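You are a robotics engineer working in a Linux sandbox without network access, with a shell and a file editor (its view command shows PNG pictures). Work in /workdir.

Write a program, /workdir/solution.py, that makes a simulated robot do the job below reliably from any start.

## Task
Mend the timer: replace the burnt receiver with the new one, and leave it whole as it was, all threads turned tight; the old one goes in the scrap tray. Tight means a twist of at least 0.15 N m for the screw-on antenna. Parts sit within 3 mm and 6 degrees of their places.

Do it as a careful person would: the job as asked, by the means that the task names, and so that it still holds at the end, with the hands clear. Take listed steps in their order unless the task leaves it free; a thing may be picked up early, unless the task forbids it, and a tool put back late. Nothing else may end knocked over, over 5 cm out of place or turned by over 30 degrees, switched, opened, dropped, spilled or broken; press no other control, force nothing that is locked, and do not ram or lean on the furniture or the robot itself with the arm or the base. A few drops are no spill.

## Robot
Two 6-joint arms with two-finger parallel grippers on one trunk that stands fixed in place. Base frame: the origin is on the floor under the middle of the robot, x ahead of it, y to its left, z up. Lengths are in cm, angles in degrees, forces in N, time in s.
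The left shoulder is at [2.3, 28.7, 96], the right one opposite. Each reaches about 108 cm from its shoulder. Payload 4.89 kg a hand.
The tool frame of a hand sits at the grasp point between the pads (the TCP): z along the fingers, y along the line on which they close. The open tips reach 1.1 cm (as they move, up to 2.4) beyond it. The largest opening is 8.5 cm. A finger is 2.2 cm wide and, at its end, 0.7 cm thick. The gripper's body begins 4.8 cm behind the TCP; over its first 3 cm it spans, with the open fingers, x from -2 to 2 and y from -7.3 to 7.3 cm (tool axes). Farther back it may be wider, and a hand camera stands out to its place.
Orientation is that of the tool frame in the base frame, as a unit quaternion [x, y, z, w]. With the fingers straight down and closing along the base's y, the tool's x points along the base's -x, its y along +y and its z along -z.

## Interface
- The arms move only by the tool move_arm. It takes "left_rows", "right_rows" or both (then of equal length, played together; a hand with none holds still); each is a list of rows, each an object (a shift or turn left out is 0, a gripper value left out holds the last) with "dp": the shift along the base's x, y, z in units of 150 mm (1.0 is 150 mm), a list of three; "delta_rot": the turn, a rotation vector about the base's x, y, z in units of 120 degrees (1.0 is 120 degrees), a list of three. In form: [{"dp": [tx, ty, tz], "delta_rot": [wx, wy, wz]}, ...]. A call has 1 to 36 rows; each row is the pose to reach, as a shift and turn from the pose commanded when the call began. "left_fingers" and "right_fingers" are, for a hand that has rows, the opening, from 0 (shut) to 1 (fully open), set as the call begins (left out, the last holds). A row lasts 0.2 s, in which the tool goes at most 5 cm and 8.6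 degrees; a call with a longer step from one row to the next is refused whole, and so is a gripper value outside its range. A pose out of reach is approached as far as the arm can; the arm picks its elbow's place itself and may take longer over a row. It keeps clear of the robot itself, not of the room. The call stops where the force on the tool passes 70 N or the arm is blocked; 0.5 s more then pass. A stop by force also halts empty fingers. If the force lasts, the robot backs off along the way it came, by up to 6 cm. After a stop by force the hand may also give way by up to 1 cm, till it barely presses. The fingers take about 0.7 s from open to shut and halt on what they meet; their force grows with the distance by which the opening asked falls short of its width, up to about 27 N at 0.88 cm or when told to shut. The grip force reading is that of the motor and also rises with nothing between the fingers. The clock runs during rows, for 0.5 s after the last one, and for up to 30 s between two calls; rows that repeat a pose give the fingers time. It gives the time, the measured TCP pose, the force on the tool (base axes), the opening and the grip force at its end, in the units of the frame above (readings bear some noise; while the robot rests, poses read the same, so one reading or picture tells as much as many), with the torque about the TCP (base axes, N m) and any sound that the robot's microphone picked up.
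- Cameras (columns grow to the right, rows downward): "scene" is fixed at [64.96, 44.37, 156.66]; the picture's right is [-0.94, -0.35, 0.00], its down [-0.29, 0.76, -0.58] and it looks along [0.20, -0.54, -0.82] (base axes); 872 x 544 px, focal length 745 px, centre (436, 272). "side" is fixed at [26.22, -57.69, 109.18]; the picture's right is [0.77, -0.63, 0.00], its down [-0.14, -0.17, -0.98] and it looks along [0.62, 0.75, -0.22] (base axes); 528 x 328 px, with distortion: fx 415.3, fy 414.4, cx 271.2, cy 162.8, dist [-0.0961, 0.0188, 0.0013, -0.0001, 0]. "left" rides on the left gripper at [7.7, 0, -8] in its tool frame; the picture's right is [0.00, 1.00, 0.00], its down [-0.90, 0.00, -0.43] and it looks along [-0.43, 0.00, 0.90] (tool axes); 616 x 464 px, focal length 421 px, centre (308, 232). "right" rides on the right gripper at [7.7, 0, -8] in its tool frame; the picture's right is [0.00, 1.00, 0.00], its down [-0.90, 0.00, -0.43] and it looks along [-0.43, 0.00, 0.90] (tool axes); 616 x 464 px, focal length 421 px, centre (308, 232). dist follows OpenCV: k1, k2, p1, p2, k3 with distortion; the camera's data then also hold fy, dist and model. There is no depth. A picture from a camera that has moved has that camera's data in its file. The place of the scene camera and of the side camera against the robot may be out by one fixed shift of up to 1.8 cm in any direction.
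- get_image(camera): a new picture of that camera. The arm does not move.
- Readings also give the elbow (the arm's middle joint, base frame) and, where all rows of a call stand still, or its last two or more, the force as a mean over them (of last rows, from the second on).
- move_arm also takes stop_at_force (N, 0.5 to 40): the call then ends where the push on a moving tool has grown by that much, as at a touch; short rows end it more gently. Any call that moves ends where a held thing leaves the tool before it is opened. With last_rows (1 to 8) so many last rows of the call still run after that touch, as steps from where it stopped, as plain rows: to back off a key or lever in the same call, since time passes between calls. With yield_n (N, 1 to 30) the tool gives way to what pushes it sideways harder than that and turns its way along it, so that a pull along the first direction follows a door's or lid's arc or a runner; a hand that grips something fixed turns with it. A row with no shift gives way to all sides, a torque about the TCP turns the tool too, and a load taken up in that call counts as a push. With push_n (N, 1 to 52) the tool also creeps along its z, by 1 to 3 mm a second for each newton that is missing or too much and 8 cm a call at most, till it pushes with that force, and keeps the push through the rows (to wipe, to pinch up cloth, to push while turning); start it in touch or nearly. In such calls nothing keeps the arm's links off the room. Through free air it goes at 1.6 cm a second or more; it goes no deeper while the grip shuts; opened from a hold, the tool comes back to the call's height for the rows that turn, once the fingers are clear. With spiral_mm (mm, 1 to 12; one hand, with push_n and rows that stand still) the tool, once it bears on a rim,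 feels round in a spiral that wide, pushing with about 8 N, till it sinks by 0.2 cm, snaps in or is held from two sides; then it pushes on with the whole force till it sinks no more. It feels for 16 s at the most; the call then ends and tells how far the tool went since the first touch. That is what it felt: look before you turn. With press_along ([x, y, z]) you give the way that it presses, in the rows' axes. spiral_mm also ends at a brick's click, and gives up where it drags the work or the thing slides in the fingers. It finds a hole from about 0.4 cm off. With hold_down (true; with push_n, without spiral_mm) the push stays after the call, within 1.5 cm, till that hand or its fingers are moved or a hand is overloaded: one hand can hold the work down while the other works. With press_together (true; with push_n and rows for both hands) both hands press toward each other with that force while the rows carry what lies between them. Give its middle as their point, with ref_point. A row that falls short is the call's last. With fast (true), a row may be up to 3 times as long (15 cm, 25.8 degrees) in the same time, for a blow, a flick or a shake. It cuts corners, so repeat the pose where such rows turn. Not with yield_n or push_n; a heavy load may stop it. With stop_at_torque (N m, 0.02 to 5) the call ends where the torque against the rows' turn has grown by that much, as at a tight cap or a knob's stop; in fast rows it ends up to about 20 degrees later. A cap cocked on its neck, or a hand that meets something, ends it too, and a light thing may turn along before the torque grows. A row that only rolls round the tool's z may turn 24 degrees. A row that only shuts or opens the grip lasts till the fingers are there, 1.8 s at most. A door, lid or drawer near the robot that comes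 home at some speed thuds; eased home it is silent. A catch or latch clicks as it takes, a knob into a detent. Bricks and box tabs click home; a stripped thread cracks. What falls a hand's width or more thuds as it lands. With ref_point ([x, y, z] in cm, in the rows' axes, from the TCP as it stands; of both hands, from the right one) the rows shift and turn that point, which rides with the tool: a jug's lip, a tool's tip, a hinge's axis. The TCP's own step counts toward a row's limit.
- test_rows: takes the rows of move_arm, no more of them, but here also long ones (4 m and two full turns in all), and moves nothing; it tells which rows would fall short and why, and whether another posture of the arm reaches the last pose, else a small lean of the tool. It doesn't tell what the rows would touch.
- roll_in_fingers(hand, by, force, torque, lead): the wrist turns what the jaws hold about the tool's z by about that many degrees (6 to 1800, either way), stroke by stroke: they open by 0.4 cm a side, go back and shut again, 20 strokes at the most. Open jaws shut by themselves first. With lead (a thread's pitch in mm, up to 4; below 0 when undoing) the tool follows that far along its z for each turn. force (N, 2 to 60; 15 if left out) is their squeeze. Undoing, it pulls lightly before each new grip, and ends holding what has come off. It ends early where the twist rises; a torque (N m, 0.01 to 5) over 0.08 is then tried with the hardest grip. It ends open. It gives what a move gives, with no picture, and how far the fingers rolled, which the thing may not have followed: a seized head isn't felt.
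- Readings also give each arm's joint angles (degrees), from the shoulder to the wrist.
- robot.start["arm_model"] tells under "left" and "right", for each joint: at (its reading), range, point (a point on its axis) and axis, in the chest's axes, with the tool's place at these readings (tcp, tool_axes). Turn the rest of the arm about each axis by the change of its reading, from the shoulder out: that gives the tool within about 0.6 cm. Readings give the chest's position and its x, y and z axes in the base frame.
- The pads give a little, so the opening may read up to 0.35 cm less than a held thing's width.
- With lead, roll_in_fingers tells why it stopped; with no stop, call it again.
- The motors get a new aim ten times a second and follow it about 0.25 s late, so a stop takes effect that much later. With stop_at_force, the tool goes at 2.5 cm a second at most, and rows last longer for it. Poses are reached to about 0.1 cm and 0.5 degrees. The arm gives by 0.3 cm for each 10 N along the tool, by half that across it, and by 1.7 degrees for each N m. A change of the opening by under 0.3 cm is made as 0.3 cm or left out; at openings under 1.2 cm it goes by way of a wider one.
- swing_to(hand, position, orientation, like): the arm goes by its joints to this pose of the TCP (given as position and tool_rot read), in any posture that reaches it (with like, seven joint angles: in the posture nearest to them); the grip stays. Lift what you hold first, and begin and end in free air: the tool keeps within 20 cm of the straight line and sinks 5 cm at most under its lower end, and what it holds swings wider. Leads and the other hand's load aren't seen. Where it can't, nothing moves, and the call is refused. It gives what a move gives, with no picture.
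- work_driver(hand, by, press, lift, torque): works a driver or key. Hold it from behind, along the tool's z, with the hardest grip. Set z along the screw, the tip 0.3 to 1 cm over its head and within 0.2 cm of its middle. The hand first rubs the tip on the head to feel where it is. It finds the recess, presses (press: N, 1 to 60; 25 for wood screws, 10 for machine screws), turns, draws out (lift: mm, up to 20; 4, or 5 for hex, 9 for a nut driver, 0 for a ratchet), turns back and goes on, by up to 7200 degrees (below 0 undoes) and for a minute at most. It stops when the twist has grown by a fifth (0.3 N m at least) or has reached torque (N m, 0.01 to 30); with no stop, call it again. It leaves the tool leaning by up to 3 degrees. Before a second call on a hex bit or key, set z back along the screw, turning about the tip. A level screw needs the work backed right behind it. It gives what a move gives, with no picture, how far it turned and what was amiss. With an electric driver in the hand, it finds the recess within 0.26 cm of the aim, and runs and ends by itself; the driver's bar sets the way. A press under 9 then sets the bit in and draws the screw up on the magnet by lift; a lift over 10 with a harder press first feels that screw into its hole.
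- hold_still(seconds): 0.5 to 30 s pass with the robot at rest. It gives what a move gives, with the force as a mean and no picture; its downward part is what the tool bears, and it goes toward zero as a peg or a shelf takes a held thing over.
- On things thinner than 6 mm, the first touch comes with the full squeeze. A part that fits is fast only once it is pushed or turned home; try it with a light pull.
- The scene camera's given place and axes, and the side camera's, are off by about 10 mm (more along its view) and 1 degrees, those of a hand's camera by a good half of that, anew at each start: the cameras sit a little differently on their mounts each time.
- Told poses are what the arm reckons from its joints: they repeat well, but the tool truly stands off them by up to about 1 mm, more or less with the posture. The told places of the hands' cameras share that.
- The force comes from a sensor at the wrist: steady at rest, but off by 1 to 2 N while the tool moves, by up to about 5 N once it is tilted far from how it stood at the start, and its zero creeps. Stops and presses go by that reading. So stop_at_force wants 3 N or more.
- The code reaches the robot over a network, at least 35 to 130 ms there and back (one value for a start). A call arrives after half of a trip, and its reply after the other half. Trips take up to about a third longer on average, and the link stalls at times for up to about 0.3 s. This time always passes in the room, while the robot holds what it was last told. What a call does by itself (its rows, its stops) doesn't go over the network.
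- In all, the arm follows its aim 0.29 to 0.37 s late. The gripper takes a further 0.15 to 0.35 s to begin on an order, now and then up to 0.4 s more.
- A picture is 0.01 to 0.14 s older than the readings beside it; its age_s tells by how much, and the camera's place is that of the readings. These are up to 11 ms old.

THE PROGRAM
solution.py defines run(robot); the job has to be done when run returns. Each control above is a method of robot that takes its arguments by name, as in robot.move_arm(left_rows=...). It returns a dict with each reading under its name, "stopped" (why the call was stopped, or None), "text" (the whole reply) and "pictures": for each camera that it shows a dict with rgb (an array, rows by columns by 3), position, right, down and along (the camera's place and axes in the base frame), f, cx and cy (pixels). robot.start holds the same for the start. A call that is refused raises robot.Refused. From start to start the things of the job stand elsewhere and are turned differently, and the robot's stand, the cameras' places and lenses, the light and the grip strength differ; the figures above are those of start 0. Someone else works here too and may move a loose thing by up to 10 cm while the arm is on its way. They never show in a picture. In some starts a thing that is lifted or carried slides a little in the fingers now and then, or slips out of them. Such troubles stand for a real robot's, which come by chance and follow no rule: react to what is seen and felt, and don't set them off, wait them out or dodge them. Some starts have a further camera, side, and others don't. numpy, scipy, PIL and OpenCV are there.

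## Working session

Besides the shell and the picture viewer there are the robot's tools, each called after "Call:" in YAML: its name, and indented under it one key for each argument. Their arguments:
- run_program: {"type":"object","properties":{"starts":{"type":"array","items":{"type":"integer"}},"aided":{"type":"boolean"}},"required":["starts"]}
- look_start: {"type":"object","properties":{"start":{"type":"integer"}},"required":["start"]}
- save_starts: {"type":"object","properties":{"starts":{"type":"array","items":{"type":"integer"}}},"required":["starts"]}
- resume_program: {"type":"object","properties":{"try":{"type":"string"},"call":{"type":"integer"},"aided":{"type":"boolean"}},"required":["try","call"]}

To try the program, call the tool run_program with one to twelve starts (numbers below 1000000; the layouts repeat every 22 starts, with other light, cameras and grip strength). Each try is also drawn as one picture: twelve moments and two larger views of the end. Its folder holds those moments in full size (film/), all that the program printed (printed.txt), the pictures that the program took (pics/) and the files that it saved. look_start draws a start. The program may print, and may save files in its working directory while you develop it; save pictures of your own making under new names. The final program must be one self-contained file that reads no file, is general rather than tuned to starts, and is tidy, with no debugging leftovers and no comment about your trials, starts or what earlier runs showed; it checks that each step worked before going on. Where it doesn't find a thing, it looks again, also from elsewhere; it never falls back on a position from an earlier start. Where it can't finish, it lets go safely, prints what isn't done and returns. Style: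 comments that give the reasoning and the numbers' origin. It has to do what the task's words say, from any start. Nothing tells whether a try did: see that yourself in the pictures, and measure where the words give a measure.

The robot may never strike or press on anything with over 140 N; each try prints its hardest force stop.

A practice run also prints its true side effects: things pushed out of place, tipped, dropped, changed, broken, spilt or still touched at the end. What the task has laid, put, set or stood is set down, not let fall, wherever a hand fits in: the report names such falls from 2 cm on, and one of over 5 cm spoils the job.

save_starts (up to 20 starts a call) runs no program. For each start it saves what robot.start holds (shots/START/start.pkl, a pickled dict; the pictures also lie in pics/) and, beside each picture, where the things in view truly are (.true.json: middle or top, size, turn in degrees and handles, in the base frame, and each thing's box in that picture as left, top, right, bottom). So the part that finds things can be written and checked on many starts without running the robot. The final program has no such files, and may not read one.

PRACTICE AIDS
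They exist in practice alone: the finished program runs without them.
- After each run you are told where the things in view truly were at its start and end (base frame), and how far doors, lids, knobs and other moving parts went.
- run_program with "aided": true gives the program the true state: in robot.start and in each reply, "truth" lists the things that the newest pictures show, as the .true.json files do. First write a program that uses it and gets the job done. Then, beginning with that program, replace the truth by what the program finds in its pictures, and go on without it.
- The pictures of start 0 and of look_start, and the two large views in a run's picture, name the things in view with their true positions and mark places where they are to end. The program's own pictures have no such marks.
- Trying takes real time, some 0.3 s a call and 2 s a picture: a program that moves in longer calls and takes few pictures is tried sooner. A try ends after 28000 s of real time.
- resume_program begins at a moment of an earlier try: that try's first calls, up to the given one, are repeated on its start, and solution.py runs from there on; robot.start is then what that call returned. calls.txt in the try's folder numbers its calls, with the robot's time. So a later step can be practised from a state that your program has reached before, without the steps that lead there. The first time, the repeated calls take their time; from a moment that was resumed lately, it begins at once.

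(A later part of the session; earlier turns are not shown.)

```bash
cd /workdir; sed -n 860,1330p solution.py
```

```text
        index = np.round((apply(np.linalg.inv(self.timer), points)[..., :2] - self.grid[0]) / 0.25).astype(int)
        index = np.clip(index, 0, len(self.grid) - 1)
        return self.clear[index[..., 0], index[..., 1]]


# ---------------------------------------------------------------- grips
# pose: the tool in the thing's frame; width: what the shut fingers should read; cost: how much it is disliked.
Grip = namedtuple("Grip", "pose opening width cost")


def grip_at(point, R, back, opening, width, cost):
    """A grip whose TCP lies `back` cm short of the point."""
    return Grip(frame(np.array(point) - R[:, 2] * back, R), opening, width, cost)


def grips_round(point, across, start, angles, past, opening, width, cost):
    """Grips that close along `across` and come in along `start` turned about it, till the tips are `past` cm
    beyond the point; each with the camera on either side."""
    ways = [(unit(across) * side, turn(across, angle) @ unit(start)) for angle in angles for side in (1, -1)]
    return [grip_at(point, np.c_[np.cross(y, z), y, z], tip_depth(width) - past, opening, width, cost) for y, z in ways]


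def shallow(grip):
    """The same for a card that lies flat: the pads end 0.15 cm short of its lower face."""
    x, _, z = grip.pose[1, :3]
    return grip._replace(pose=frame([0, -np.sign(z) * (1.1 * abs(x) - 0.25), 0]) @ grip.pose)


# The first grips of each part are the everyday ones. The dearer ones are for a part that has fallen.
X, Y = LEVEL[:2]
ALL_ROUND = np.arange(0, 360, 22.5)
# Across the cover's middle; leaning the other way would bring the camera too near its top. Held aslant by a corner,
# it can be stood on its end, and from there laid down the right way up.
COVER_GRIPS = [grip_at([0, 0, 4.1], tool(yaw, tilt), 0, 8.0, 5.6, -tilt / 2)
               for yaw in (90, -90) for tilt in (0, -10, -20, -30)]
COVER_CORNERS = [grip for across, side, width in ((X, UP * 1.1, 5.6), (UP, X * 1.3, 5.2))
                 for end in (Y, -Y) for face in (side, -side)
                 for grip in grips_round(COVER.middle + end * 6.4 + face, across, -end - unit(face), (-12, 0, 12), 0.5,
                                         width + 1.6, width, 25)]
# By the card's faces, with the tips just past the can's middle. Opened wider than 1.45 cm, or leaning less than
# 22 degrees, a finger's shoulder would meet the stud beside the inner slots. Else by its edges or its ends.
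CARD_GRIPS = ([grip_at([0, 0, 2.6], tool(yaw, tilt), 1.95, 1.45, 0.8, (tilt - 22) / 2)
               for yaw in (0, 180) for tilt in (22, 28, 35, 45)]
              + grips_round([0, 0, 2.6], Y, -UP, ALL_ROUND, 0.45, 1.45, 0.8, 18)
              + grips_round([0, 0, 2.3], X, -UP, ALL_ROUND, 0.7, 4.0, 2.95, 22)
              + [shallow(grip) for face in (Y, -Y) for grip in
                 grips_round([0, 0, 2.9], X, face, range(-60, 61, 15), 0, 4.0, 2.95, 26)
                 + grips_round([0, 0, 1.7], X, face, range(-60, 61, 15), 0, 4.0, 2.95, 26)
                 + grips_round([0, 0, 1.9], UP, face, range(-45, 46, 15), 0, 4.8, 3.8, 35)])
# Down the antenna's axis, the tips 0.35 cm over its foot. Else with the tips past its axis, or by its ends.
ANTENNA_GRIPS = [grip_at([0, 0, 2.7], tool(yaw), 0, 4.6, 2.75, 0) for yaw in range(0, 360, 45)]
ANTENNA_GRIP = ANTENNA_GRIPS[0]
ANTENNA_LOOSE = 4.2                 # an opening at which the fingers turn freely round it, 0.7 cm off either side
ANTENNA_ASLANT = ([grip_at([0, 0, 2.1], tool(yaw, tilt), 1.9, 4.0, 2.75, 22) for yaw in range(0, 360, 30)
                   for tilt in (35, 45, 55, 90, 135, 180, -35, -45, -55, -90, -135)]
                  + grips_round([0, 0, 2.05], UP, X, ALL_ROUND, 0.5, 5.2, 4.1, 35))


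def things():
    """Antenna, cover, burnt and new receiver, the new one's holder and the scrap tray."""
    over_x, over_y = turn(X, 90), turn(Y, 90)
    card = dict(blur=3, period=180, stances=(over_x, over_x.T, over_y, over_y.T), grips=CARD_GRIPS, least=0.4,
                rise=1.6, pull=30)                       # twice the tongue's length; a push fit takes up to 30 N
    # The cover has to rise till it is clear of the stud, the antenna by the 0.8 cm that the stud stands in it.
    return (Thing("antenna", ANTENNA, blackish, (2.5, 30), 4, 1, (LEVEL, over_y.T),
                  ANTENNA_GRIPS + ANTENNA_ASLANT, 1.2, 8),
            Thing("cover", COVER_BOX, lambda view: hued(view, 8, 40), (25, 260), 7, 180, (LEVEL, over_x, over_x.T),
                  COVER_GRIPS + COVER_CORNERS, STUD_TOP - SEAT_COVER + 0.8, 15),
            Thing("burnt receiver", BURNT, lambda view: blackish(view) | hued(view, 38, 70), (1, 30), **card),
            Thing("new receiver", CARD, lambda view: hued(view, 90, 175, 0.3), (0.08, 6), **card),
            Thing("holder", HOLDER, blackish, (10, 60), 4, 90),
            Thing("scrap tray", TRAY, lambda view: hued(view, -30, 8), (25, 180), 6, 180))


# ---------------------------------------------------------------- room
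def hand_boxes(opening):
    """Fingers, gripper body (as told), wrist, camera and cable plug (as the pictures show) in the tool frame."""
    rest = [((-2, -7.3, -7.8), (2, 7.3, -4.8)), ((-4.2, -4.5, -24), (4.2, 4.5, -7.8)),
            ((4, -2, -12), (10, 2, -7.2)), ((-7, -2.5, -13), (-3, 2.5, -8.5))]
    return finger_boxes(opening) + [(np.array(low, float), np.array(high, float)) for low, high in rest]


def skin(low, high, wider=0.3, gap=0.5):
    """Points on the top and the sides of a box, which is widened since a finger's corner fits between them."""
    low, high = np.subtract(low, [wider, wider, 0]), np.add(high, [wider, wider, 0])
    x, y, z = np.meshgrid(*(np.linspace(a, b, 2 + int((b - a) / gap)) for a, b in zip(low, high)), indexing="ij")
    outer = np.ones(x.shape, bool)
    outer[1:-1, 1:-1, :-1] = False
    return np.c_[x[outer], y[outer], z[outer]]


# The timer's base with its board, its two flanges and the stud.
TIMER_SKIN = np.concatenate([skin((-2.8, -7.9, 0), (2.8, 7.9, 2.1)), skin((-1.2, -10.2, 0), (1.2, 10.2, 0.5)),
                             skin((-0.3, -0.3, 2.1), (0.3, 0.3, STUD_TOP), 0)])
# The good receivers count as wider than they are, so that no pad rubs along their edges.
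GOOD_SKIN = skin(CARD.low - [0.45, 0, 0], CARD.high + [0.45, 0, 0], 0)
# The tray is hollow between its walls.
TRAY_SKIN = skin(TRAY.low, TRAY.high)
TRAY_SKIN[(np.abs(TRAY_SKIN[:, :2]) < TRAY.high[:2] - 0.75).all(1), 2] = TRAY_FLOOR
NOWHERE = np.zeros((0, 3))


def near(a, b, within):
    """Whether two poses have their feet this close together and their axes within 8 degrees."""
    return np.linalg.norm((a - b)[:3, 3]) < within and a[:3, 2] @ b[:3, 2] > 0.99


def spun(places, stances=(np.eye(4),), step=30):
    """(cost, pose) for each stance at each (cost, place), turned every way."""
    return [(cost, place @ frame([0, 0, 0], turn(UP, yaw)) @ stance)
            for cost, place in places for stance in stances for yaw in range(0, 360, step)]


# ---------------------------------------------------------------- the job
class Job:
    """What is known of the scene, and the steps that change it."""

    def __init__(self, robot):
        self.robot = robot
        readings = dict(robot.start)
        self.arms = [Arm(robot, name, readings) for name in ("left", "right")]
        # An idle hand waits close before its own shoulder, where the other arm can reach across in front of it.
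        self.homes = {arm: frame([arm.base[0] + 30, arm.base[1], arm.p[2] - 5], DOWN) for arm in self.arms}
        self.able = []                      # the arms that reach the timer and whose cameras are calibrated
        self.things = self.antenna, self.cover, self.burnt, self.card, self.holder, self.tray = things()
        self.timer = self.map = self.slot = None         # the timer's frame, the bare table, the burnt one's slot
        self.missed = []                    # poses of the hand at which a grip has failed since the last good one

    table = property(lambda self: self.timer[2, 3])
    facing = property(lambda self: heading(self.timer[:3, 0]))

    def on_timer(self, arm, height, along=0.0):
        """A place on the timer as this arm has measured it; with no arm, good enough for planning."""
        return (arm.timer if arm else self.timer) @ frame([0, along, height])

    def socket(self, arm=None):
        return self.on_timer(arm, SEAT_CARD, self.slot)

    def holding(self, thing):
        return next((arm for arm in self.arms if arm.held is thing), None)

    def standing(self, but=None):
        """The things whose places are known and that no hand holds."""
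        return [thing for thing in self.things if thing.known and thing is not but and not self.holding(thing)]

    # ------------------------------------------------------------ getting about
    def over(self, arm, pose, extra=0.0):
        """The pose raised till the hand and its load, even if that slides, pass 1.3 cm over the timer and all else."""
        top = max([self.table + STUD_TOP] + [thing.points[:, 2].max() for thing in self.standing()])
        lowest = apply(pose, np.concatenate([corners(*box) for box in hand_boxes(0)]))[:, 2].min()
        if arm.held:
            lowest = min(lowest, apply(pose @ arm.hold, arm.held.shape.at)[:, 2].min() - arm.purchase)
        return arm.leaned(raised(pose, max(0, top + 1.3 + extra - lowest)))

    def rise_clear(self, arm):
        if self.timer is not None and self.over(arm, arm.aim)[2, 3] > arm.aim_p[2] + 0.3:
            arm.go(self.over(arm, arm.aim), step=2.5, rest=0)

    def send_home(self, arm):
        if np.linalg.norm(arm.aim_p - self.homes[arm][:3, 3]) > 1:
            self.rise_clear(arm)
            arm.go(self.homes[arm], step=4, rest=0)

    def travel(self, arm, pose, opening=None, roughly=False):
        """Up, across and down to a pose, with the other arm out of the way; roughly, as near as the arm gets."""
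        for other in self.arms:
            if other is not arm:
                self.send_home(other)
        far = (np.linalg.norm(pose[:2, 3] - arm.aim_p[:2]) > 1.5
               or np.linalg.norm(rotvec(pose[:3, :3] @ arm.aim_R.T)) > 20)
        if opening:
            self.rise_clear(arm)                         # there is no room to open the fingers among the receivers
        # A load that is swung round hangs lower on the way than at either end.
        swing = arm.held.shape.high[1] / 2 if arm.held and pose[:3, 2] @ arm.aim_R[:, 2] < 0.8 else 0
        via = [self.over(arm, end, swing) for end in (arm.aim, pose) if far]
        via = [point for point, end in zip(via, (arm.aim, pose)) if point[2, 3] > end[2, 3] + 0.3]
        there = arm.go(*via, pose, step=2.5 if arm.held else 4, opening=opening)
        if arm.readings["stopped"] or not (there or roughly):
            raise Astray(f"the {arm.name} arm did not get where it should")

    def viewpoint(self, arm, target, yaw, tilt, distance):
        """The hand's pose for a picture of a point, with the point a little above the picture's middle."""
        R = tool(yaw, tilt)
        eye = target - R @ arm.mount[:3, :3] @ unit([0, -0.08, 1]) * distance
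        return arm.leaned(frame(eye - R @ arm.mount[:3, 3], R), target, 1.0)

    def look(self, arm, target, yaw=0, tilt=0, distance=22):
        """A picture of a point, from farther off if the hand would come within 1.5 cm of something (4 with a load).

        At 22 cm a pixel covers 0.05 cm, and the whole cover still fits in the picture.
        """
        for extra in range(0, 21, 2):
            pose = self.viewpoint(arm, target, self.facing + yaw, tilt, distance + extra)
            if self.overlap(arm, pose, WIDE_OPEN, self.obstacles()) < (-4 if arm.held else -1.5):
                break
        self.travel(arm, pose, None if arm.held else WIDE_OPEN, roughly=True)
        return arm.picture()

    def nearest_arm(self, point):
        return max(self.able, key=lambda arm: arm.slack(frame(point + UP * 10, DOWN)))

    # ------------------------------------------------------------ what is in the way
    def good_cards(self, arm=None):
        return [self.on_timer(arm, SEAT_CARD, y) for y in SLOTS if y != self.slot]

    def obstacles(self, but=None):
        """Points on everything that the hand has to keep off, but for one thing."""
        points = [apply(self.timer, TIMER_SKIN)] + [apply(pose, GOOD_SKIN) for pose in self.good_cards()]
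        points += [apply(thing.pose, TRAY_SKIN if thing is self.tray else skin(thing.shape.low, thing.shape.high))
                   for thing in self.standing(but)]
        return np.concatenate(points)

    def overlap(self, arm, pose, opening, obstacles):
        """How deep the hand at this pose would be in the table, the idle hand, the leaflet or an obstacle;
        below 0 it is clear."""
        boxes = np.array(hand_boxes(opening))
        points = apply(pose, np.where(corners([0, 0, 0], [1, 1, 1])[:, None], boxes[:, 1], boxes[:, 0]).reshape(-1, 3))
        wrist = arm.wrist_joints(pose)                   # the wrist's housings are about 6 cm in radius
        depths = [self.table - points[:, 2].min(), self.table + 6 - wrist[:, 2].min()]
        depths += [15 - np.hypot(*(wrist - self.homes[other][:3, 3]).T[:2]).min()    # the robot's own margin
                   for other in self.arms if other is not arm]
        if self.map:
            depths += [self.map.into_leaflet(points).max(), self.map.into_leaflet(wrist).max() + 6]
        close = apply(np.linalg.inv(pose), obstacles)
        close = close[(np.abs(close - [1.5, 0, -10]) < [13, 12, 17]).all(1)][:, None]     # within 4 cm of the hand
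        if len(close):
            depths.append(np.minimum(close - boxes[:, 0], boxes[:, 1] - close).min(2).max())
        return max(depths)

    def hardship(self, arm, thing, pose, grip, obstacles, limit=np.inf):
        """A cost for coming in to a thing at this pose, holding it and lifting it; inf if it can't be done
        for less than the limit.

        The hand stays within 60 degrees of upright and the last joint short of its stop. Reach that is nearly
        used up costs, since the arm then has no way to make up for a measurement, and so does a tight squeeze;
        the hand's boxes are generous by 0.15 cm, so that much overlap still passes.
        """
        pose = pose @ grip.pose
        if pose[2, 2] > -0.5 or limit <= 0:
            return np.inf
        slack = min(arm.slack(pose), arm.slack(raised(pose, thing.rise)))
        twist = abs(arm.twist(pose[:3, 3], pose[:3, :3]))
        cost, overlap = 6 * max(0, 3 - slack) + 0.02 * twist, -0.1
        if slack < -0.3 or twist > 165 or cost >= limit:
            return np.inf
        for back, opening in ((0, grip.opening), (0, grip.width), (4, grip.opening)):
            overlap = max(overlap, self.overlap(arm, pose @ frame([0, 0, -back]), opening, obstacles))
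            if overlap > 0.15 or cost + 25 * (overlap + 0.1) >= limit:
                return np.inf
        return cost + 25 * (overlap + 0.1)

    def choose(self, arm, thing, grip, goals, obstacles, limit=np.inf):
        """The easiest (cost, pose) among the (cost, pose) goals for a thing held this way."""
        best = (np.inf, None)
        for extra, goal in sorted(goals, key=lambda option: option[0]):
            if extra < limit:
                cost = extra + self.hardship(arm, thing, goal, grip, obstacles, limit - extra)
                if cost < limit:
                    limit, best = cost, (cost, goal)
        return best

    def plan(self, thing, grips, goals):
        """The easiest (arm, grip, goal) for taking a thing from where it is, in hand or not, to one of the goals.
        A grip that has just failed is dearer than any other that is to be had."""
        obstacles, limit, best = self.obstacles(thing), np.inf, (None, None, None)
        holder = self.holding(thing)
        for grip in grips:
            for arm in self.able:
                if holder:
                    cost = 0 if arm is holder and grip is arm.grip else np.inf
                else:
                    cost = grip.cost + 40 * sum(near(thing.pose @ grip.pose, pose, 1) for pose in self.missed)
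                    cost += self.hardship(arm, thing, thing.pose, grip, obstacles, limit - cost)
                if cost < limit:
                    onward, goal = self.choose(arm, thing, grip, goals, obstacles, limit - cost)
                    if goal is not None:
                        limit, best = cost + onward, (arm, grip, goal)
        return best

    def free_spots(self, thing, half_length, wanted, count=12, reserved=NOWHERE):
        """(cost, pose) for bare places near the timer, parallel to it, with `wanted` cm round the thing's axis.
        They lie before and beside the timer, since behind it stands the leaflet and the arms' reach ends."""
        grid = np.stack(np.meshgrid(np.arange(-24, 4.0), np.arange(-28, 29.0), [0.0]), -1).reshape(-1, 3)
        axis = apply(self.timer, grid[:, None] + np.outer(np.linspace(-half_length, half_length, 5), [0, 1, 0]))
        taken = cKDTree(np.r_[self.obstacles(thing), reserved][:, :2])
        room = np.minimum(self.map.room(axis), taken.query(axis[..., :2])[0]).min(1)
        cost = 8 * np.maximum(0, wanted - room) + 0.3 * np.linalg.norm(grid, axis=1)
        cost[room < wanted - 3] = np.inf
        spots = []
        while len(spots) < count and np.isfinite(cost.min()):
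            k = cost.argmin()
            spots.append((cost[k], self.timer @ frame(grid[k])))
            cost[np.linalg.norm(grid - grid[k], axis=1) < 3] = np.inf
        if not spots:
            raise Failed(f"there is no free place for the {thing.name}")
        return spots

    # ------------------------------------------------------------ finding things
    def hiding(self, but, arm):
        """What may stand between a camera and the thing it looks at."""
        return ([(thing.shape, thing.pose) for thing in self.things if thing.known and thing is not but]
                + [(CARD, pose) for pose in self.good_cards(arm)])

    def clouds(self, thing):
        """The points of the known things that have this thing's colour."""
        alike = [(CARD, pose) for pose in self.good_cards() if thing in (self.card, self.burnt)]
        if thing in (self.antenna, self.burnt, self.holder):
            alike += [(other.shape, other.pose) for other in (self.antenna, self.burnt, self.holder)
                      if other.known and other is not thing]
        return [apply(pose, shape.middle + 1.1 * (shape.at - shape.middle)) for shape, pose in alike]

    def cover_guesses(self):
        """Where the cover may be: by the fixed cameras, then with the arms aside, then by the hands' cameras."""
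        pictures = self.robot.start["pictures"]
        fixed = [name for name in ("scene", "side") if name in pictures]
        for name in fixed:
            yield from spot_cover(View(pictures[name]))[:1]
        for arm in self.arms:
            self.send_home(arm)
        for name in fixed:
            yield from spot_cover(View(self.robot.get_image(camera=name)["pictures"][name]))[:2]
        for arm in self.arms:
            for yaw in (0, -40, 40):
                arm.go(frame(self.homes[arm][:3, 3] + [16, 0, 5], tool(yaw, 15)))
                yield from spot_cover(arm.picture())[:2]
            self.send_home(arm)

    def survey(self, arm, sides):
        """Close pictures from all round, which calibrate this arm's camera, and wide ones of the table on the
        given sides (1 is left). Returns them, or none if they don't show the cover about where it was thought."""
        seat, views = self.on_timer(None, SEAT_COVER), []
        top = apply(seat, UP * 5.2)
        # As (target, yaw, tilt, distance). Only turns about different axes tell the camera's shift from the cover's.
        wide = [(apply(self.timer, [-4, 13 * side, 0]), 0, 0, 42) for side in sides]
        close = [(top, -65 * sides[0], 12, 22), (top, 0, 32, 21), (top, 45 * sides[0], 5, 24), (top, 0, 3, 23)]
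        arm.mount, misfit, sightings = arm.told_mount, np.inf, []
        for target, yaw, tilt, distance in wide[:1] + close + wide[1:]:
            if sightings and distance < 40:
                target = apply(seat, UP * 5.2)
            pose = self.viewpoint(arm, target, self.facing + yaw, tilt, distance)
            if arm.slack(pose) < 0.5 or pose[2, 2] > -0.65:
                continue
            if not views:
                # Until a hand's camera has confirmed the place, the hand stays above all that stands on the table.
                pose = arm.leaned(raised(pose, max(0, self.homes[arm][2, 3] - pose[2, 3])), target, 1.0)
            self.travel(arm, pose, WIDE_OPEN, roughly=True)
            views.append(arm.picture())
            # The earlier pictures are sighted anew too, since the guess gets better with each one.
            fits = [sight_cover(view, seat, 2.0 if sightings else 5.0) for view in views]
            sightings = [(view, seen) for view, (share, seen) in zip(views, fits) if share > 0.7]
            if not sightings:
                return []
            seat, misfit = calibrate(arm, sightings, seat)
        if len(sightings) < 3 or misfit > 0.1:           # the parts have about 0.1 cm of play
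            return []
        arm.timer = raised(seat, -SEAT_COVER)
        return views

    def find_timer(self):
        """Confirm a guess with each arm that gets near it; their wide pictures also map the table."""
        self.able = []
        for seat in self.cover_guesses():
            # The timer's x points to its back, away from the robot.
            if seat[:3, 0] @ seat[:3, 3] < 0:
                seat = seat @ frame([0, 0, 0], turn(UP, 180))
            self.timer, views = raised(seat, -SEAT_COVER), []
            self.antenna.pose, self.antenna.known = self.on_timer(None, SEAT_ANTENNA), True
            arms = [arm for arm in self.arms if arm.slack(frame(seat[:3, 3] + UP * 8, DOWN)) > -6]
            for arm in arms:
                side = 1 if arm.name == "left" else -1
                seen = self.survey(arm, [side] if len(arms) == 2 else [side, -side])
                if seen:
                    views += seen
                    self.able.append(arm)
                    self.timer = arm.timer
            if self.able:
                break
            self.timer, self.antenna.known = None, False
        else:
            raise Failed("the timer was not found")
        self.cover.pose, self.cover.known = self.on_timer(None, SEAT_COVER), True
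        self.antenna.pose = self.on_timer(None, SEAT_ANTENNA)
        self.map = TableMap(self.timer, views)
        for thing in (self.tray, self.holder):
            found = [thing.standing_at(view, spot, self.table) for view in views if view.camera[2, 3] > self.table + 30
                     for spot in thing.patches(view, self.table + 0.6, self.clouds(thing)) if self.on_table(spot)]
            if found:
                share, thing.pose = likeliest(found)
                thing.known = share > 0.6

    def on_table(self, point):
        """Whether a point lies over the timer's own table, not the one beside it, and is no drawing on the leaflet."""
        x, y, _ = apply(np.linalg.inv(self.timer), point)
        return -26 < x < 20 and abs(y) < 33 and self.map.into_leaflet(point) < 1.5

    def track(self, arm, thing, view, leeway=0.0):
        """Measure a thing anew where it was last seen. A receiver is placed more exactly by what holds it."""
        if thing is self.burnt and near(thing.pose, self.socket(), 0.5):
            self.measure_board(arm, [view])
            thing.pose = self.socket(arm)
        elif thing is self.card and self.holder.known and near(thing.pose, raised(self.holder.pose, HOLDER_CARD), 0.5):
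            thing.pose, thing.known = None, False
            self.track(arm, self.holder, view)
            thing.pose, thing.known = raised(self.holder.pose, HOLDER_CARD), True
        else:
            shape, others = thing.shape, self.hiding(thing, arm)
            if len(outline(shape, thing.pose, view, others)[0]) < 15:
                return                                   # it is hidden from here
            starts = [thing.pose, slide(shape, view, thing.pose, 0.7, thing.blur, LEVEL[:2])[1]]
            # The two arms' heights differ by up to 0.2 cm, which only a large thing shows by its size.
            spread, reaches = [0.4, 0.4, 0.3 if shape.high[1] > 4 else 0.04, 0, 0, 4], (thing.blur + 1, 3, 2, 2)
            share, pose = likeliest(fit(shape, [view], start, spread, reaches, others, LEVEL)[::-1] for start in starts)
            if share < thing.least - leeway:
                thing.known = False
                raise Astray(f"the {thing.name} is not where it was")
            thing.pose = pose

    def need(self, thing):
        """Look for a thing unless its place is known; the new receiver is first looked for in its holder."""
        if thing is self.card and thing.pose is None:
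            self.find_in_holder()
        if not thing.known:
            self.find(thing)

    def find_in_holder(self):
        holder = self.holder
        self.need(holder)
        arm = self.nearest_arm(holder.middle)
        view = self.look(arm, holder.middle + UP * 2, 25, 0, 20)
        self.track(arm, holder, view)
        # The holder is square: the card in it tells which way its slot runs.
        poses = [holder.pose @ frame([0, 0, 0], turn(UP, yaw)) for yaw in (0, 90)]
        share, holder.pose = likeliest(
            (fit(CARD, [view], raised(pose, HOLDER_CARD), [0.15, 0.15, 0.1, 2, 2, 2], (4, 3, 2))[1], pose)
            for pose in poses)
        self.card.pose, self.card.known = raised(holder.pose, HOLDER_CARD), share > 0.5

    def leads(self, thing, yaw):
        """Points where wide views show a thing's colour, from where it was last seen outward."""
        last = self.timer[:3, 3] if thing.pose is None else np.r_[thing.middle[:2], self.table]
        away = lambda point: np.linalg.norm((point - last)[:2])
        tried = []
        # From 33 cm a picture spans about 45 by 35 cm, so these six overlap and cover the table.
        for place in [last] + sorted((apply(self.timer, [x, y, 0]) for x in (-11, 2) for y in (-20, 0, 20)), key=away):
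            view = self.look(self.nearest_arm(place), place, yaw, -12, 33)
            spots = sorted(filter(self.on_table, thing.patches(view, self.table + 1.5, self.clouds(thing))), key=away)
            for spot in spots[:4] + [last + UP * 1.5]:
                if all(np.linalg.norm(spot - other) > 2.5 for other in tried):
                    tried.append(spot)
                    yield spot

    def inspect(self, thing, spot, turned):
        """(share, pose) from close views of a spot. Tray and holder stay upright; all else may have tumbled."""
        arm = self.nearest_arm(spot)
        look = lambda yaw, tilt: self.look(arm, spot + UP, yaw + turned, tilt, 20 + thing.shape.high[1])
        if not thing.grips:
            view = look(30, -5)
            patches = thing.patches(view, self.table + 0.6, self.clouds(thing)) or [spot]
            return thing.standing_at(view, min(patches, key=lambda patch: np.linalg.norm(patch - spot)), self.table)
        views = [look(50, 10), look(0, -20), look(-50, 10)]
        others = self.hiding(thing, arm) + [(SOCKETS, arm.timer)]
        share, pose = thing.lying_at(views, spot, arm.timer[2, 3], others, self.clouds(thing))
        if thing is self.cover:
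            pose = which_way_up(views, pose, others)
        # What seems to be within 0.3 cm of the table lies on it.
        gap = apply(pose, thing.shape.at)[:, 2].min() - arm.timer[2, 3]
        return share, raised(pose, -gap) if abs(gap) < 0.3 else pose

    def find(self, thing):
        """Follow the leads till one is plainly the thing, or else take the likeliest. Clutter can match up to
        half of a shape's edges by chance; if nothing does better, all is looked at anew from other sides."""
```

```bash
cd /workdir; sed -n 1330,1831p solution.py
```

```text
        half of a shape's edges by chance; if nothing does better, all is looked at anew from other sides."""
        thing.known, found = False, [(0.0, None)]
        for turned in (0, -25, 25):
            for lead in self.leads(thing, turned):
                found.append(self.inspect(thing, lead, turned))
                if found[-1][0] > 0.62:
                    break
            share, best = likeliest(found)
            if share > 0.52:
                break
        else:
            raise Failed(f"the {thing.name} was not found")
        # Of the poses that look the same, the one turned least from before is meant; the antenna's y is kept level.
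        before = self.timer if thing.pose is None else thing.pose
        toward = UP if thing is self.antenna else before[:3, 0]
        thing.pose = max((best @ frame([0, 0, 0], turn(UP, spin)) for spin in range(0, 360, thing.period)),
                         key=lambda pose: pose[:3, 0] @ toward)
        thing.known = True

    def measure_board(self, arm, views):
        """The sockets give the timer's place more exactly than the cover, which has 1 mm of play."""
        pose, share = fit(SOCKETS, views, arm.timer, [0.2, 0.2, 0.04, 0, 0, 0.5], (5, 3, 2, 2), self.hiding(None, arm))
        if share > 0.4:
            arm.timer = pose

    def measure_hold(self, arm):
        """See how the held thing sits. Between flat pads it can only move in their plane, and it slides mostly
        downward; the camera sees that plane edge-on, so the other ways are given little freedom."""
        thing, view = arm.held, arm.picture()
        shape = COVER if thing is self.cover else thing.shape
        y = view.hand[:3, 1]
        level = unit(np.cross(y, UP))
        axes = np.c_[level, y, np.cross(level, y)]
        tries = []
        for drop in np.arange(-1.05, arm.purchase, 0.35):        # a fit finds its way from about 0.2 cm off
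            pose, share = fit(shape, [view], frame(axes[:, 2] * -drop) @ view.hand @ arm.hold,
                              [0.08, 0.04, 0.25, 0.4, 1.2, 0.4], (6, 4, 2, 2), axes=axes)
            tries.append((share - 0.04 * abs(drop), pose))
        share, pose = likeliest(tries)
        if share > 0.3:
            thing.pose, arm.hold = pose, np.linalg.inv(view.hand) @ pose
        return view

    # ------------------------------------------------------------ taking and putting
    def pick(self, arm, thing, grip):
        """Close in on a thing in three stages, measuring it anew at each since it may be moved, and grip it."""
        back = lambda by: thing.pose @ grip.pose @ frame([0, 0, -by])
        clear = 3.6 if grip.opening < 4 else thing.shape.high[2] + 1.5
        self.travel(arm, self.over(arm, back(clear)), grip.opening, roughly=True)
        if np.linalg.norm(arm.p - self.over(arm, back(clear))[:3, 3]) > 1:
            self.missed.append(back(0))
            raise Astray(f"the {arm.name} hand does not get over the {thing.name}")
        self.track(arm, thing, arm.picture())
        if arm.aim_p[2] > back(clear)[2, 3] + 1.5:
            arm.go(arm.leaned(back(clear)), step=2)
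            self.track(arm, thing, arm.picture())
        try:
            arm.steer(back(0), step=0.8, stop_at_force=5)
            self.track(arm, thing, arm.picture(), 0.1)
            off = np.linalg.norm(back(0)[:3, 3] - arm.p)
            if off > 0.6:
                raise Astray(f"the fingers did not get round the {thing.name}")
            if off > 0.12:                               # poses are reached to 0.1 cm
                arm.steer(back(0), step=0.3, stop_at_force=5)
            # The pads give, so the opening reads 0 to 0.35 cm less than the width.
            if abs(arm.fingers(0) - grip.width + 0.15) > 0.4:
                arm.fingers(grip.opening)
                raise Astray(f"the fingers did not shut on the {thing.name}")
        except Astray:
            thing.known = False
            self.missed.append(back(0))
            self.withdraw(arm, clear)
            raise
        self.take(arm, thing, grip)

    def take(self, arm, thing, grip):
        """Note what the shut fingers hold; they have squared it up between them."""
        hold = np.linalg.inv(arm.pose) @ thing.pose
        skew = np.cross(hold[:3, :3] @ grip.pose[:3, 1], [0, 1, 0])
        middle = apply(hold, thing.shape.middle)
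        arm.hold = frame(middle * [1, 0, 1], Rotation.from_rotvec(skew).as_matrix()) @ frame(-middle) @ hold
        arm.held, arm.grip, arm.held_width = thing, grip, arm.width
        self.missed = []

    def withdraw(self, arm, by):
        """Back out along the fingers."""
        arm.go(arm.leaned(arm.aim @ frame([0, 0, -by]), slack=0.3), step=1.5)

    def lift(self, arm, by, limit):
        """Straight up, but never pulling harder than `limit` N."""
        return arm.go(arm.leaned(raised(arm.aim, by), slack=0.05), step=0.5, rest=0, stop_at_force=limit)

    def fetch(self, thing, grips, goals):
        """Get a thing in hand with one of the grips, such that it can go to one of the goals; returns arm and goal.

        Where no grip suits both the way it lies and a goal, it is laid down another way first, up to three times.
        """
        for _ in range(6):
            if not self.holding(thing):
                self.need(thing)
                if len(self.missed) > 1 and self.make_room(thing):
                    continue
            usable, places = grips, goals
            for _ in range(4):
                arm, grip, place = self.plan(thing, usable, places)
                if arm:
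                    break
                usable, places = thing.grips, self.rests(thing, usable, places)
            else:
                if self.holding(thing) or not self.make_room(thing):
                    break
                continue
            if not arm.held:
                self.pick(arm, thing, grip)
                if not self.lift(arm, thing.rise, thing.pull):
                    self.release(arm)
                    thing.known = False
                    raise Astray(f"the {thing.name} is stuck")
            if places is goals:
                return arm, place
            self.put(arm, places)
        raise Failed(f"no hand can bring the {thing.name} to its place")

    def make_room(self, thing):
        """For a fallen thing that the hand can't get at: move the parked cover away, or else the thing itself."""
        cover = self.cover
        x, y, _ = apply(np.linalg.inv(cover.pose), thing.middle)
        # The cover's half width and an open finger with its knuckle come to 7.5 cm.
        if thing in (self.card, self.burnt) and np.hypot(x, max(abs(y) - 5.5, 0)) < 7.5:
            self.cover_off(thing.middle + corners([-4, -4, 0], [4, 4, 0], 5))
            return True
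        return thing is not cover and thing.middle[2] < self.table + 2.5 and self.sweep(thing)

    def ways_out(self, thing, obstacles):
        """Straight slides, as shifts 1 cm apart, that bring a thing to more room on the table; the best first."""
        taken, lengths, ways = cKDTree(obstacles[:, :2]), np.arange(16.0), []
        for angle in range(0, 360, 15):
            way = np.outer(lengths, turn(UP, angle)[:, 0])
            points = thing.middle + way
            room = np.minimum(taken.query(points[:, :2])[0], -self.map.into_leaflet(points))
            # It may brush along what it lies against, but not run into anything, and it ends on bare table.
            free = np.cumprod(room > min(room[0], 2.4) - 0.3) * (self.map.room(points) > 2)
            gain = free * (np.minimum(room, 7) - room[0] - 0.08 * lengths)
            if gain.max() > 0:
                ways.append((gain.max(), way[:gain.argmax() + 1]))
        return best_of(ways, len(ways))

    def sweep(self, thing):
        """Push a small thing that the fingers can't get round out into the open. False if there is no way."""
        obstacles = self.obstacles(thing)
        # Two fingertips 2 cm apart keep it on its way; in a narrow gap the side of the shut fingers has to do.
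        pushers = [(2.0, yaw, tilt) for tilt in (0, -15, 15, -30, 30) for yaw in (0, 180)]
        pushers += [(0.0, yaw, tilt) for tilt in (0, -12) for yaw in (90, -90)]
        for way, (opening, yaw, tilt), arm in product(self.ways_out(thing, obstacles), pushers, self.able):
            ahead, R = unit(way[-1]), tool(heading(way[-1]) + yaw, tilt)
            tips = corners((-1.1, -opening / 2 - 0.7, 1.4), (1.1, opening / 2 + 0.7, tip_depth(opening))) @ R.T
            # The tips start 0.3 cm behind it and 0.2 cm over the table.
            start = thing.middle - tips.mean(0)
            start += ahead * ((thing.points @ ahead).min() - 0.3 - ((start + tips) @ ahead).max())
            start[2] = arm.timer[2, 3] + 0.2 - tips[:, 2].min()
            pusher = Grip(frame(start, R), opening, opening, 0)
            if all(self.hardship(arm, thing, frame(shift), pusher, obstacles) < 25 for shift in way):
                back = pusher.pose @ frame([0, 0, -5])
                self.travel(arm, self.over(arm, back))
                arm.fingers(opening)
                if arm.go(back, step=1.5) and arm.steer(pusher.pose, step=0.8, stop_at_force=4):
                    arm.shift(way[-1], step=0.5, stop_at_force=5)
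                thing.pose, thing.known = frame(arm.p - start) @ thing.pose, False
                self.missed = []
                self.withdraw(arm, 5)
                return True
        return False

    def places(self, thing):
        """(cost, pose) for all the ways to set a thing down on the bare table, with room for the hand round it."""
        if thing is self.cover:
            return (spun(self.free_spots(thing, 5.5, 6.5, 4), thing.stances[:1], 180)
                    + spun(self.free_spots(thing, 0, 7, 3), thing.stances[1:], 45))
        return spun(self.free_spots(thing, 0, 8, 3), thing.stances, 45)

    def rests(self, thing, grips, goals):
        """Those of its places from which one of the grips takes a thing on to a goal, at the cost of both."""
        obstacles = self.obstacles(thing)
        ways = sorted(((grip.cost + self.choose(arm, thing, grip, goals, obstacles)[0], arm, grip)
                       for grip in grips for arm in self.able), key=lambda way: way[0])
        rests = []
        for cost, pose in self.places(thing):
            least = np.inf
            for onward, arm, grip in ways:
                if onward < least:
                    least = min(least, onward + self.hardship(arm, thing, pose, grip, obstacles, least - onward))
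            rests.append((cost + least, pose))
        return rests

    def release(self, arm):
        """Open no wider than for taking the thing, and back out till the fingers are clear of it."""
        thing = arm.held
        arm.let_go(arm.grip.opening)
        self.withdraw(arm, thing.shape.high[2] + 1.5)

    def short_of(self, arm, goal, by):
        """Whether the held thing stands more than `by` cm over its goal, and has not just slid in the fingers."""
        gap = lambda: (arm.held.pose - goal)[2, 3]
        if gap() > by:
            self.measure_hold(arm)
        return gap() > by

    def lower(self, arm, goal):
        """Lower the held thing till it bears on its place. False, and up again, if it bears too high."""
        aim = lambda: goal @ np.linalg.inv(arm.hold)
        self.travel(arm, arm.leaned(raised(aim(), 5.5)))
        self.measure_hold(arm)
        # It aims below its place so that the touch ends the move; 3.5 N is just over what the sensor can tell.
        arm.go(raised(aim(), -1.2), step=0.5, rest=0, stop_at_force=3.5)
        if self.short_of(arm, goal, 0.7):
            self.lift(arm, 2, 10)
            return False
        arm.held.pose = goal
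        return True

    def put(self, arm, spots):
        """Set the held thing down on the best of the spots that proves free, and see that it stays."""
        thing = arm.held
        for _ in range(4):
            spot = self.choose(arm, thing, arm.grip, spots, self.obstacles(thing))[1]
            if spot is None:
                break
            if self.lower(arm, spot):
                self.release(arm)
                self.track(arm, thing, arm.picture())
                return
            spots = [other for other in spots if np.linalg.norm((other[1] - spot)[:3, 3]) > 6]
        raise Failed(f"there is no free place for the {thing.name}")

    # ------------------------------------------------------------ the thread
    def grip_antenna(self, arm, twist):
        """A fresh grip on the mounted antenna, upright and on the stud's axis, with the last joint at `twist`."""
        place = apply(self.on_timer(arm, SEAT_ANTENNA), ANTENNA_GRIP.pose[:3, 3])
        arm.let_go(ANTENNA_LOOSE)
        arm.roll(twist - arm.twist(arm.aim_p, arm.aim_R), by=place - arm.aim_p)
        if abs(arm.fingers(0) - ANTENNA_GRIP.width) > 0.5:
            arm.fingers(ANTENNA_GRIP.opening)
            self.withdraw(arm, 5)
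            self.antenna.known = False
            raise Astray("the fingers did not shut on the antenna")

    def follows_pull(self, arm):
        """Aim 0.3 cm higher, which the arm's give turns into 10 N if the thread holds; then that is taken back."""
        before = arm.p[2]
        arm.shift(UP * 0.3)
        if arm.p[2] - before > 0.18:
            return True
        arm.shift(UP * -0.3, rest=0)
        return False

    def catches(self, arm):
        """Whether the thread of the antenna, pressed on and turned a little, bears a pull."""
        arm.roll(-60, 15, stop_at_torque=0.12)
        return not self.follows_pull(arm)

    def unscrew(self):
        """Ends with the antenna in hand. Its thread has about six turns of 1 mm. A stroke of 300 degrees fits in the
        last joint's range and follows the thread by 0.08 cm; 14 of them are twice what is needed."""
        antenna = self.antenna
        arm = max(self.able, key=lambda arm: arm.slack(self.on_timer(arm, SEAT_ANTENNA) @ ANTENNA_GRIP.pose))
        place = self.on_timer(arm, SEAT_ANTENNA) @ ANTENNA_GRIP.pose
        self.travel(arm, self.over(arm, place), ANTENNA_GRIP.opening)
        self.track(arm, antenna, arm.picture())
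        if not arm.steer(place, step=0.8, stop_at_force=5):
            self.withdraw(arm, 5)
            antenna.known = False
            raise Astray("the fingers did not get round the antenna")
        for _ in range(14):
            self.grip_antenna(arm, -150)
            arm.roll(300, by=UP * 0.08)
            height = arm.p[2]
            if self.follows_pull(arm):
                # The thread ends 0.5 cm over the seat.
                foot = arm.timer[2, 3] + SEAT_ANTENNA + 0.5 + arm.p[2] - height
                antenna.pose = frame([*arm.p[:2], foot], arm.R @ DOWN)
                self.take(arm, antenna, ANTENNA_GRIP)
                if self.lift(arm, antenna.rise, antenna.pull):
                    return
        arm.let_go(ANTENNA_GRIP.opening)
        raise Failed("the antenna does not come off")

    def tighten(self, arm):
        """Strokes till the twist rises, then steps of 4 degrees (0.04 N m each) to twice the 0.15 N m asked, which
        leaves room for the reading's error. True if that twist was felt."""
        for _ in range(14):
            self.grip_antenna(arm, 150)
            if arm.roll(-300, 15, UP * -0.08, stop_at_torque=0.12):
                continue
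            if arm.twist(arm.p, arm.R) < -110:           # the steps need up to 52 degrees of the joint's range
                self.grip_antenna(arm, 0)
            twists = [0.0]
            while len(twists) < 14 and np.mean(twists[-2:]) < 0.3:     # a single reading is good to 0.05 N m
                arm.roll(-4)
                twists.append(arm.read("moment")[2])
            if np.mean(twists[-2:]) > 0.24:
                return True
        return False

    # ------------------------------------------------------------ the steps
    def antenna_mounted(self):
        """Whether it stands anywhere along its thread."""
        if self.holding(self.antenna):
            return False
        self.need(self.antenna)
        return near(self.antenna.pose, self.on_timer(None, SEAT_ANTENNA + 0.3), 0.7)

    def antenna_off(self):
        antenna, cover = self.antenna, self.cover
        # The cover needs the best place, so the antenna keeps off it.
        places, obstacles = self.free_spots(cover, 5.5, 6.5), self.obstacles(cover)
        _, best = min((self.choose(arm, cover, grip, places, obstacles) for arm in self.able for grip in COVER_GRIPS),
                      key=lambda option: option[0])
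        if best is None:
            raise Failed("there is no free place for the cover")
        spots = spun(self.free_spots(antenna, 0, 6, reserved=apply(best, skin(COVER.low, COVER.high))), step=90)
        if self.antenna_mounted():
            self.unscrew()
        self.put(self.fetch(antenna, antenna.grips, spots)[0], spots)

    def cover_off(self, reserved=NOWHERE):
        """Park it upright and, where the hand can, the same way round."""
        spots = self.free_spots(self.cover, 5.5, 6.5, reserved=reserved)
        spots += [(cost + 30, pose @ frame([0, 0, 0], turn(UP, 180))) for cost, pose in spots]
        self.put(self.fetch(self.cover, self.cover.grips, spots)[0], spots)

    def see_board(self, arm):
        """Two pictures of the open timer, from sides on which the stud hides different things."""
        views = [self.look(arm, apply(arm.timer, UP * 3.5), yaw, tilt, 19) for yaw, tilt in ((20, -5), (0, 15))]
        self.measure_board(arm, views)
        return views

    def spot_burnt(self):
        """The burnt receiver is the one whose can is black instead of bright metal."""
        arm = self.nearest_arm(self.tray.middle if self.tray.known else self.timer[:3, 3])
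        views = self.see_board(arm)
        top = corners((-0.9, -0.2, 3.8), (0.9, 0.2, 3.8), 4)
        tops = [apply(self.on_timer(arm, SEAT_CARD, y), top) for y in SLOTS]
        shine = [np.median([sample(view.smooth, view.project(points)) for view in views]) for points in tops]
        if min(shine) > 0.65 * np.median(shine):
            raise Astray("no receiver looks burnt")
        self.slot = SLOTS[int(np.argmin(shine))]
        self.burnt.pose, self.burnt.known = self.socket(arm), True

    def burnt_out(self):
        burnt, tray = self.burnt, self.tray
        self.find(tray)
        floor = raised(tray.pose, TRAY_FLOOR)
        if not self.holding(burnt):
            self.need(burnt)
            if np.all(np.abs(apply(np.linalg.inv(floor), burnt.middle)) < [3.3, 4.1, 2]):
                return                                   # it lies between the tray's walls already
        arm, goal = self.fetch(burnt, burnt.grips, spun([(0, floor)], [np.eye(4)] + burnt.stances))
        self.travel(arm, self.over(arm, goal @ np.linalg.inv(arm.hold)))
        self.track(arm, tray, arm.picture(), 0.15)
        if not self.lower(arm, raised(tray.pose, TRAY_FLOOR) @ np.linalg.inv(floor) @ goal):
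            tray.known = False
            raise Astray("the burnt receiver did not reach the tray's floor")
        # Set on its tongue, the card tips over against the opening fingers.
        arm.let_go(max(2.6, arm.grip.opening))
        self.withdraw(arm, 6)
        burnt.known, burnt.pose = False, goal
        view = self.look(arm, tray.middle, 0, -15, 22)
        self.track(arm, tray, view)
        inside = view.project(apply(tray.pose, corners((-3.1, -3.9, 1), (3.1, 3.9, 1), 20)))
        # Even on edge the card hides 2.5 of these 48 cm2 of red.
        if np.mean(sample(tray.mask(view).astype(np.float32), inside)) > 0.96:
            raise Astray("the burnt receiver is not in the tray")

    def new_in(self):
        card = self.card
        arm, goal = self.fetch(card, card.grips, spun([(0, self.socket())], step=180))
        flip = np.linalg.inv(self.socket()) @ goal
        aim = lambda: self.socket(arm) @ flip @ np.linalg.inv(arm.hold)
        self.travel(arm, self.over(arm, aim()))
        # The tongue meets the socket 0.7 cm over its seat. Card and sockets are measured in the same picture, so
        # that the camera's error cancels. A push fit takes 6 to 30 N, and the press feels for 0.3 cm round.
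        for height in (2.6, 1.1, 0.95):
            self.measure_board(arm, [self.measure_hold(arm)])
            arm.steer(raised(aim(), height), step=1, stop_at_force=5)
        arm.press(26, 3)
        snapped = "snap" in arm.readings.get("heard", "")
        if not snapped and self.short_of(arm, self.socket(arm), 0.5):
            self.lift(arm, 2, 12)
            raise Astray("the new receiver did not find its socket")
        self.release(arm)
        # It is home if it stands as low as the three good ones; without the snap it must do so very nearly.
        card.pose = self.socket(arm) @ flip
        views = self.see_board(arm)
        fits = [fit(CARD, views, pose, [0.1, 0.1, 0.3, 2, 2, 1], (6, 4, 2, 2), self.hiding(card, arm)[:-3])
                for pose in [card.pose] + self.good_cards(arm)]
        card.pose, share = fits[0]
        proud = card.pose[2, 3] - np.median([pose[2, 3] for pose, _ in fits[1:]])
        card.known = share > 0.45
        if not card.known or proud > (0.25 if snapped else 0.08):
            raise Astray("the new receiver is not home")

    def cover_on(self):
        cover = self.cover
        # It is alike at both ends, but goes back the way round it was where that can be done.
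        flips = [(30 * k, frame([0, 0, 0], turn(UP, 180 * k))) for k in (0, 1)]
        goals = [(cost, self.on_timer(None, SEAT_COVER) @ flip) for cost, flip in flips]
        arm, goal = self.fetch(cover, COVER_GRIPS, goals)
        seat = arm.timer @ np.linalg.inv(self.timer) @ goal
        aim = lambda: seat @ np.linalg.inv(arm.hold)
        self.travel(arm, self.over(arm, aim()))
        self.measure_hold(arm)
        arm.steer(arm.leaned(raised(aim(), cover.rise - 0.3), slack=0.05), step=0.6, stop_at_force=5)
        # Rim and stud both engage in the last 0.8 cm. It has to end within 0.3 cm of its seat.
        if arm.steer(raised(aim(), 1.5), step=0.6, stop_at_force=5):
            self.measure_hold(arm)
            arm.steer(raised(aim(), 1.2), step=0.3, stop_at_force=5)
            arm.shift(UP * -1.7, step=0.3, stop_at_force=8)
            if self.short_of(arm, seat, 0.25):
                arm.press(10, 3)
        if self.short_of(arm, seat, 0.25):
            self.lift(arm, cover.rise - arm.p[2] + aim()[2, 3], cover.pull)
            raise Astray("the cover did not go down")
        self.release(arm)
        share, cover.pose = sight_cover(self.look(arm, apply(seat, UP * 5.2), 0, 3, 23), seat, 1.0)
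        cover.known = share > 0.6
        ends = corners(COVER.low, COVER.high)
        if not cover.known or np.abs(apply(cover.pose, ends) - apply(seat, ends)).max() > 0.35:
            raise Astray("the cover is not seated")

    def antenna_on(self):
        antenna = self.antenna
        if self.antenna_mounted():                       # an attempt that went wrong is undone first
            self.unscrew()
        arm, goal = self.fetch(antenna, ANTENNA_GRIPS, spun([(0, self.on_timer(None, SEAT_ANTENNA))], step=45))
        seat = frame(self.on_timer(arm, SEAT_ANTENNA)[:3, 3], goal[:3, :3])
        aim = lambda: seat @ np.linalg.inv(arm.hold)
        self.travel(arm, self.over(arm, aim()))
        # The stud's tip stands 0.8 cm over the seat.
        for height in (2.2, 1.3):
            self.measure_hold(arm)
            arm.steer(arm.leaned(raised(aim(), height), slack=0.05), step=0.5, stop_at_force=5)
        arm.steer(raised(aim(), -0.2), step=0.12, stop_at_force=8)
        if not self.catches(arm):
            arm.press(10, 5)                             # it has missed the stud, so it feels round for it
            if not self.catches(arm):
                self.lift(arm, antenna.rise, antenna.pull)
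                raise Astray("the antenna's thread did not catch")
        arm.let_go(ANTENNA_LOOSE)
        arm.go(frame(arm.aim_p, tool(heading(-arm.aim_R[:, 0]))), rest=0)        # upright for the strokes
        tight = self.tighten(arm)
        arm.let_go(ANTENNA_GRIP.opening)
        self.withdraw(arm, 5)
        # A cocked thread would be tight too, but too high.
        views = [self.look(arm, apply(seat, UP * 2), yaw, 25, 20) for yaw in (25, -25)]
        antenna.pose, share = fit(ANTENNA, views, seat, [0.1, 0.1, 0.4, 2, 2, 0], (8, 5, 3, 2, 2))
        antenna.known = share > 0.5
        if not (tight and antenna.known and antenna.pose[2, 3] - seat[2, 3] < 0.2):
            raise Astray("the antenna is not tight on its seat")

    def empty(self, arm):
        if arm.held:
            self.put(arm, self.places(arm.held))

    def persist(self, step):
        """Each step begins from wherever its things now are, so after a mishap it is simply begun anew.
        What has failed twice may be due to the grip, so from then on that is taken anew as well."""
        for attempt in range(8):
            try:
                for arm in self.arms if attempt > 1 else []:
                    self.empty(arm)
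                return step()
            except (Astray, self.robot.Refused) as mishap:
                print(f"Again, since {mishap}.")
                last = mishap
        raise Failed(str(last))

    def leave(self):
        """Put down what is still in hand, at worst on whatever lies below it, and take the hands clear."""
        for arm in self.arms:
            with suppress(Astray, Failed, self.robot.Refused):
                self.empty(arm)
            with suppress(Astray):
                if arm.held:
                    arm.shift(UP * (self.table - arm.p[2]), step=0.5, rest=0, stop_at_force=3.5)
                    self.release(arm)
            self.send_home(arm)


def run(robot):
    job = Job(robot)
    steps = [(job.find_timer, "finding the timer"), (job.antenna_off, "unscrewing the antenna"),
             (job.cover_off, "lifting off the cover"), (job.spot_burnt, "telling which receiver is burnt"),
             (job.burnt_out, "scrapping the burnt receiver"), (job.new_in, "plugging in the new receiver"),
             (job.cover_on, "putting the cover back"), (job.antenna_on, "screwing the antenna tight")]
    try:
        while steps:
            job.persist(steps[0][0])
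            steps.pop(0)
        print("The timer is mended.")
    except Failed as why:
        print(f"Stopped, since {why}. Not done: {', '.join(name for _, name in steps)}.")
    job.leave()
```

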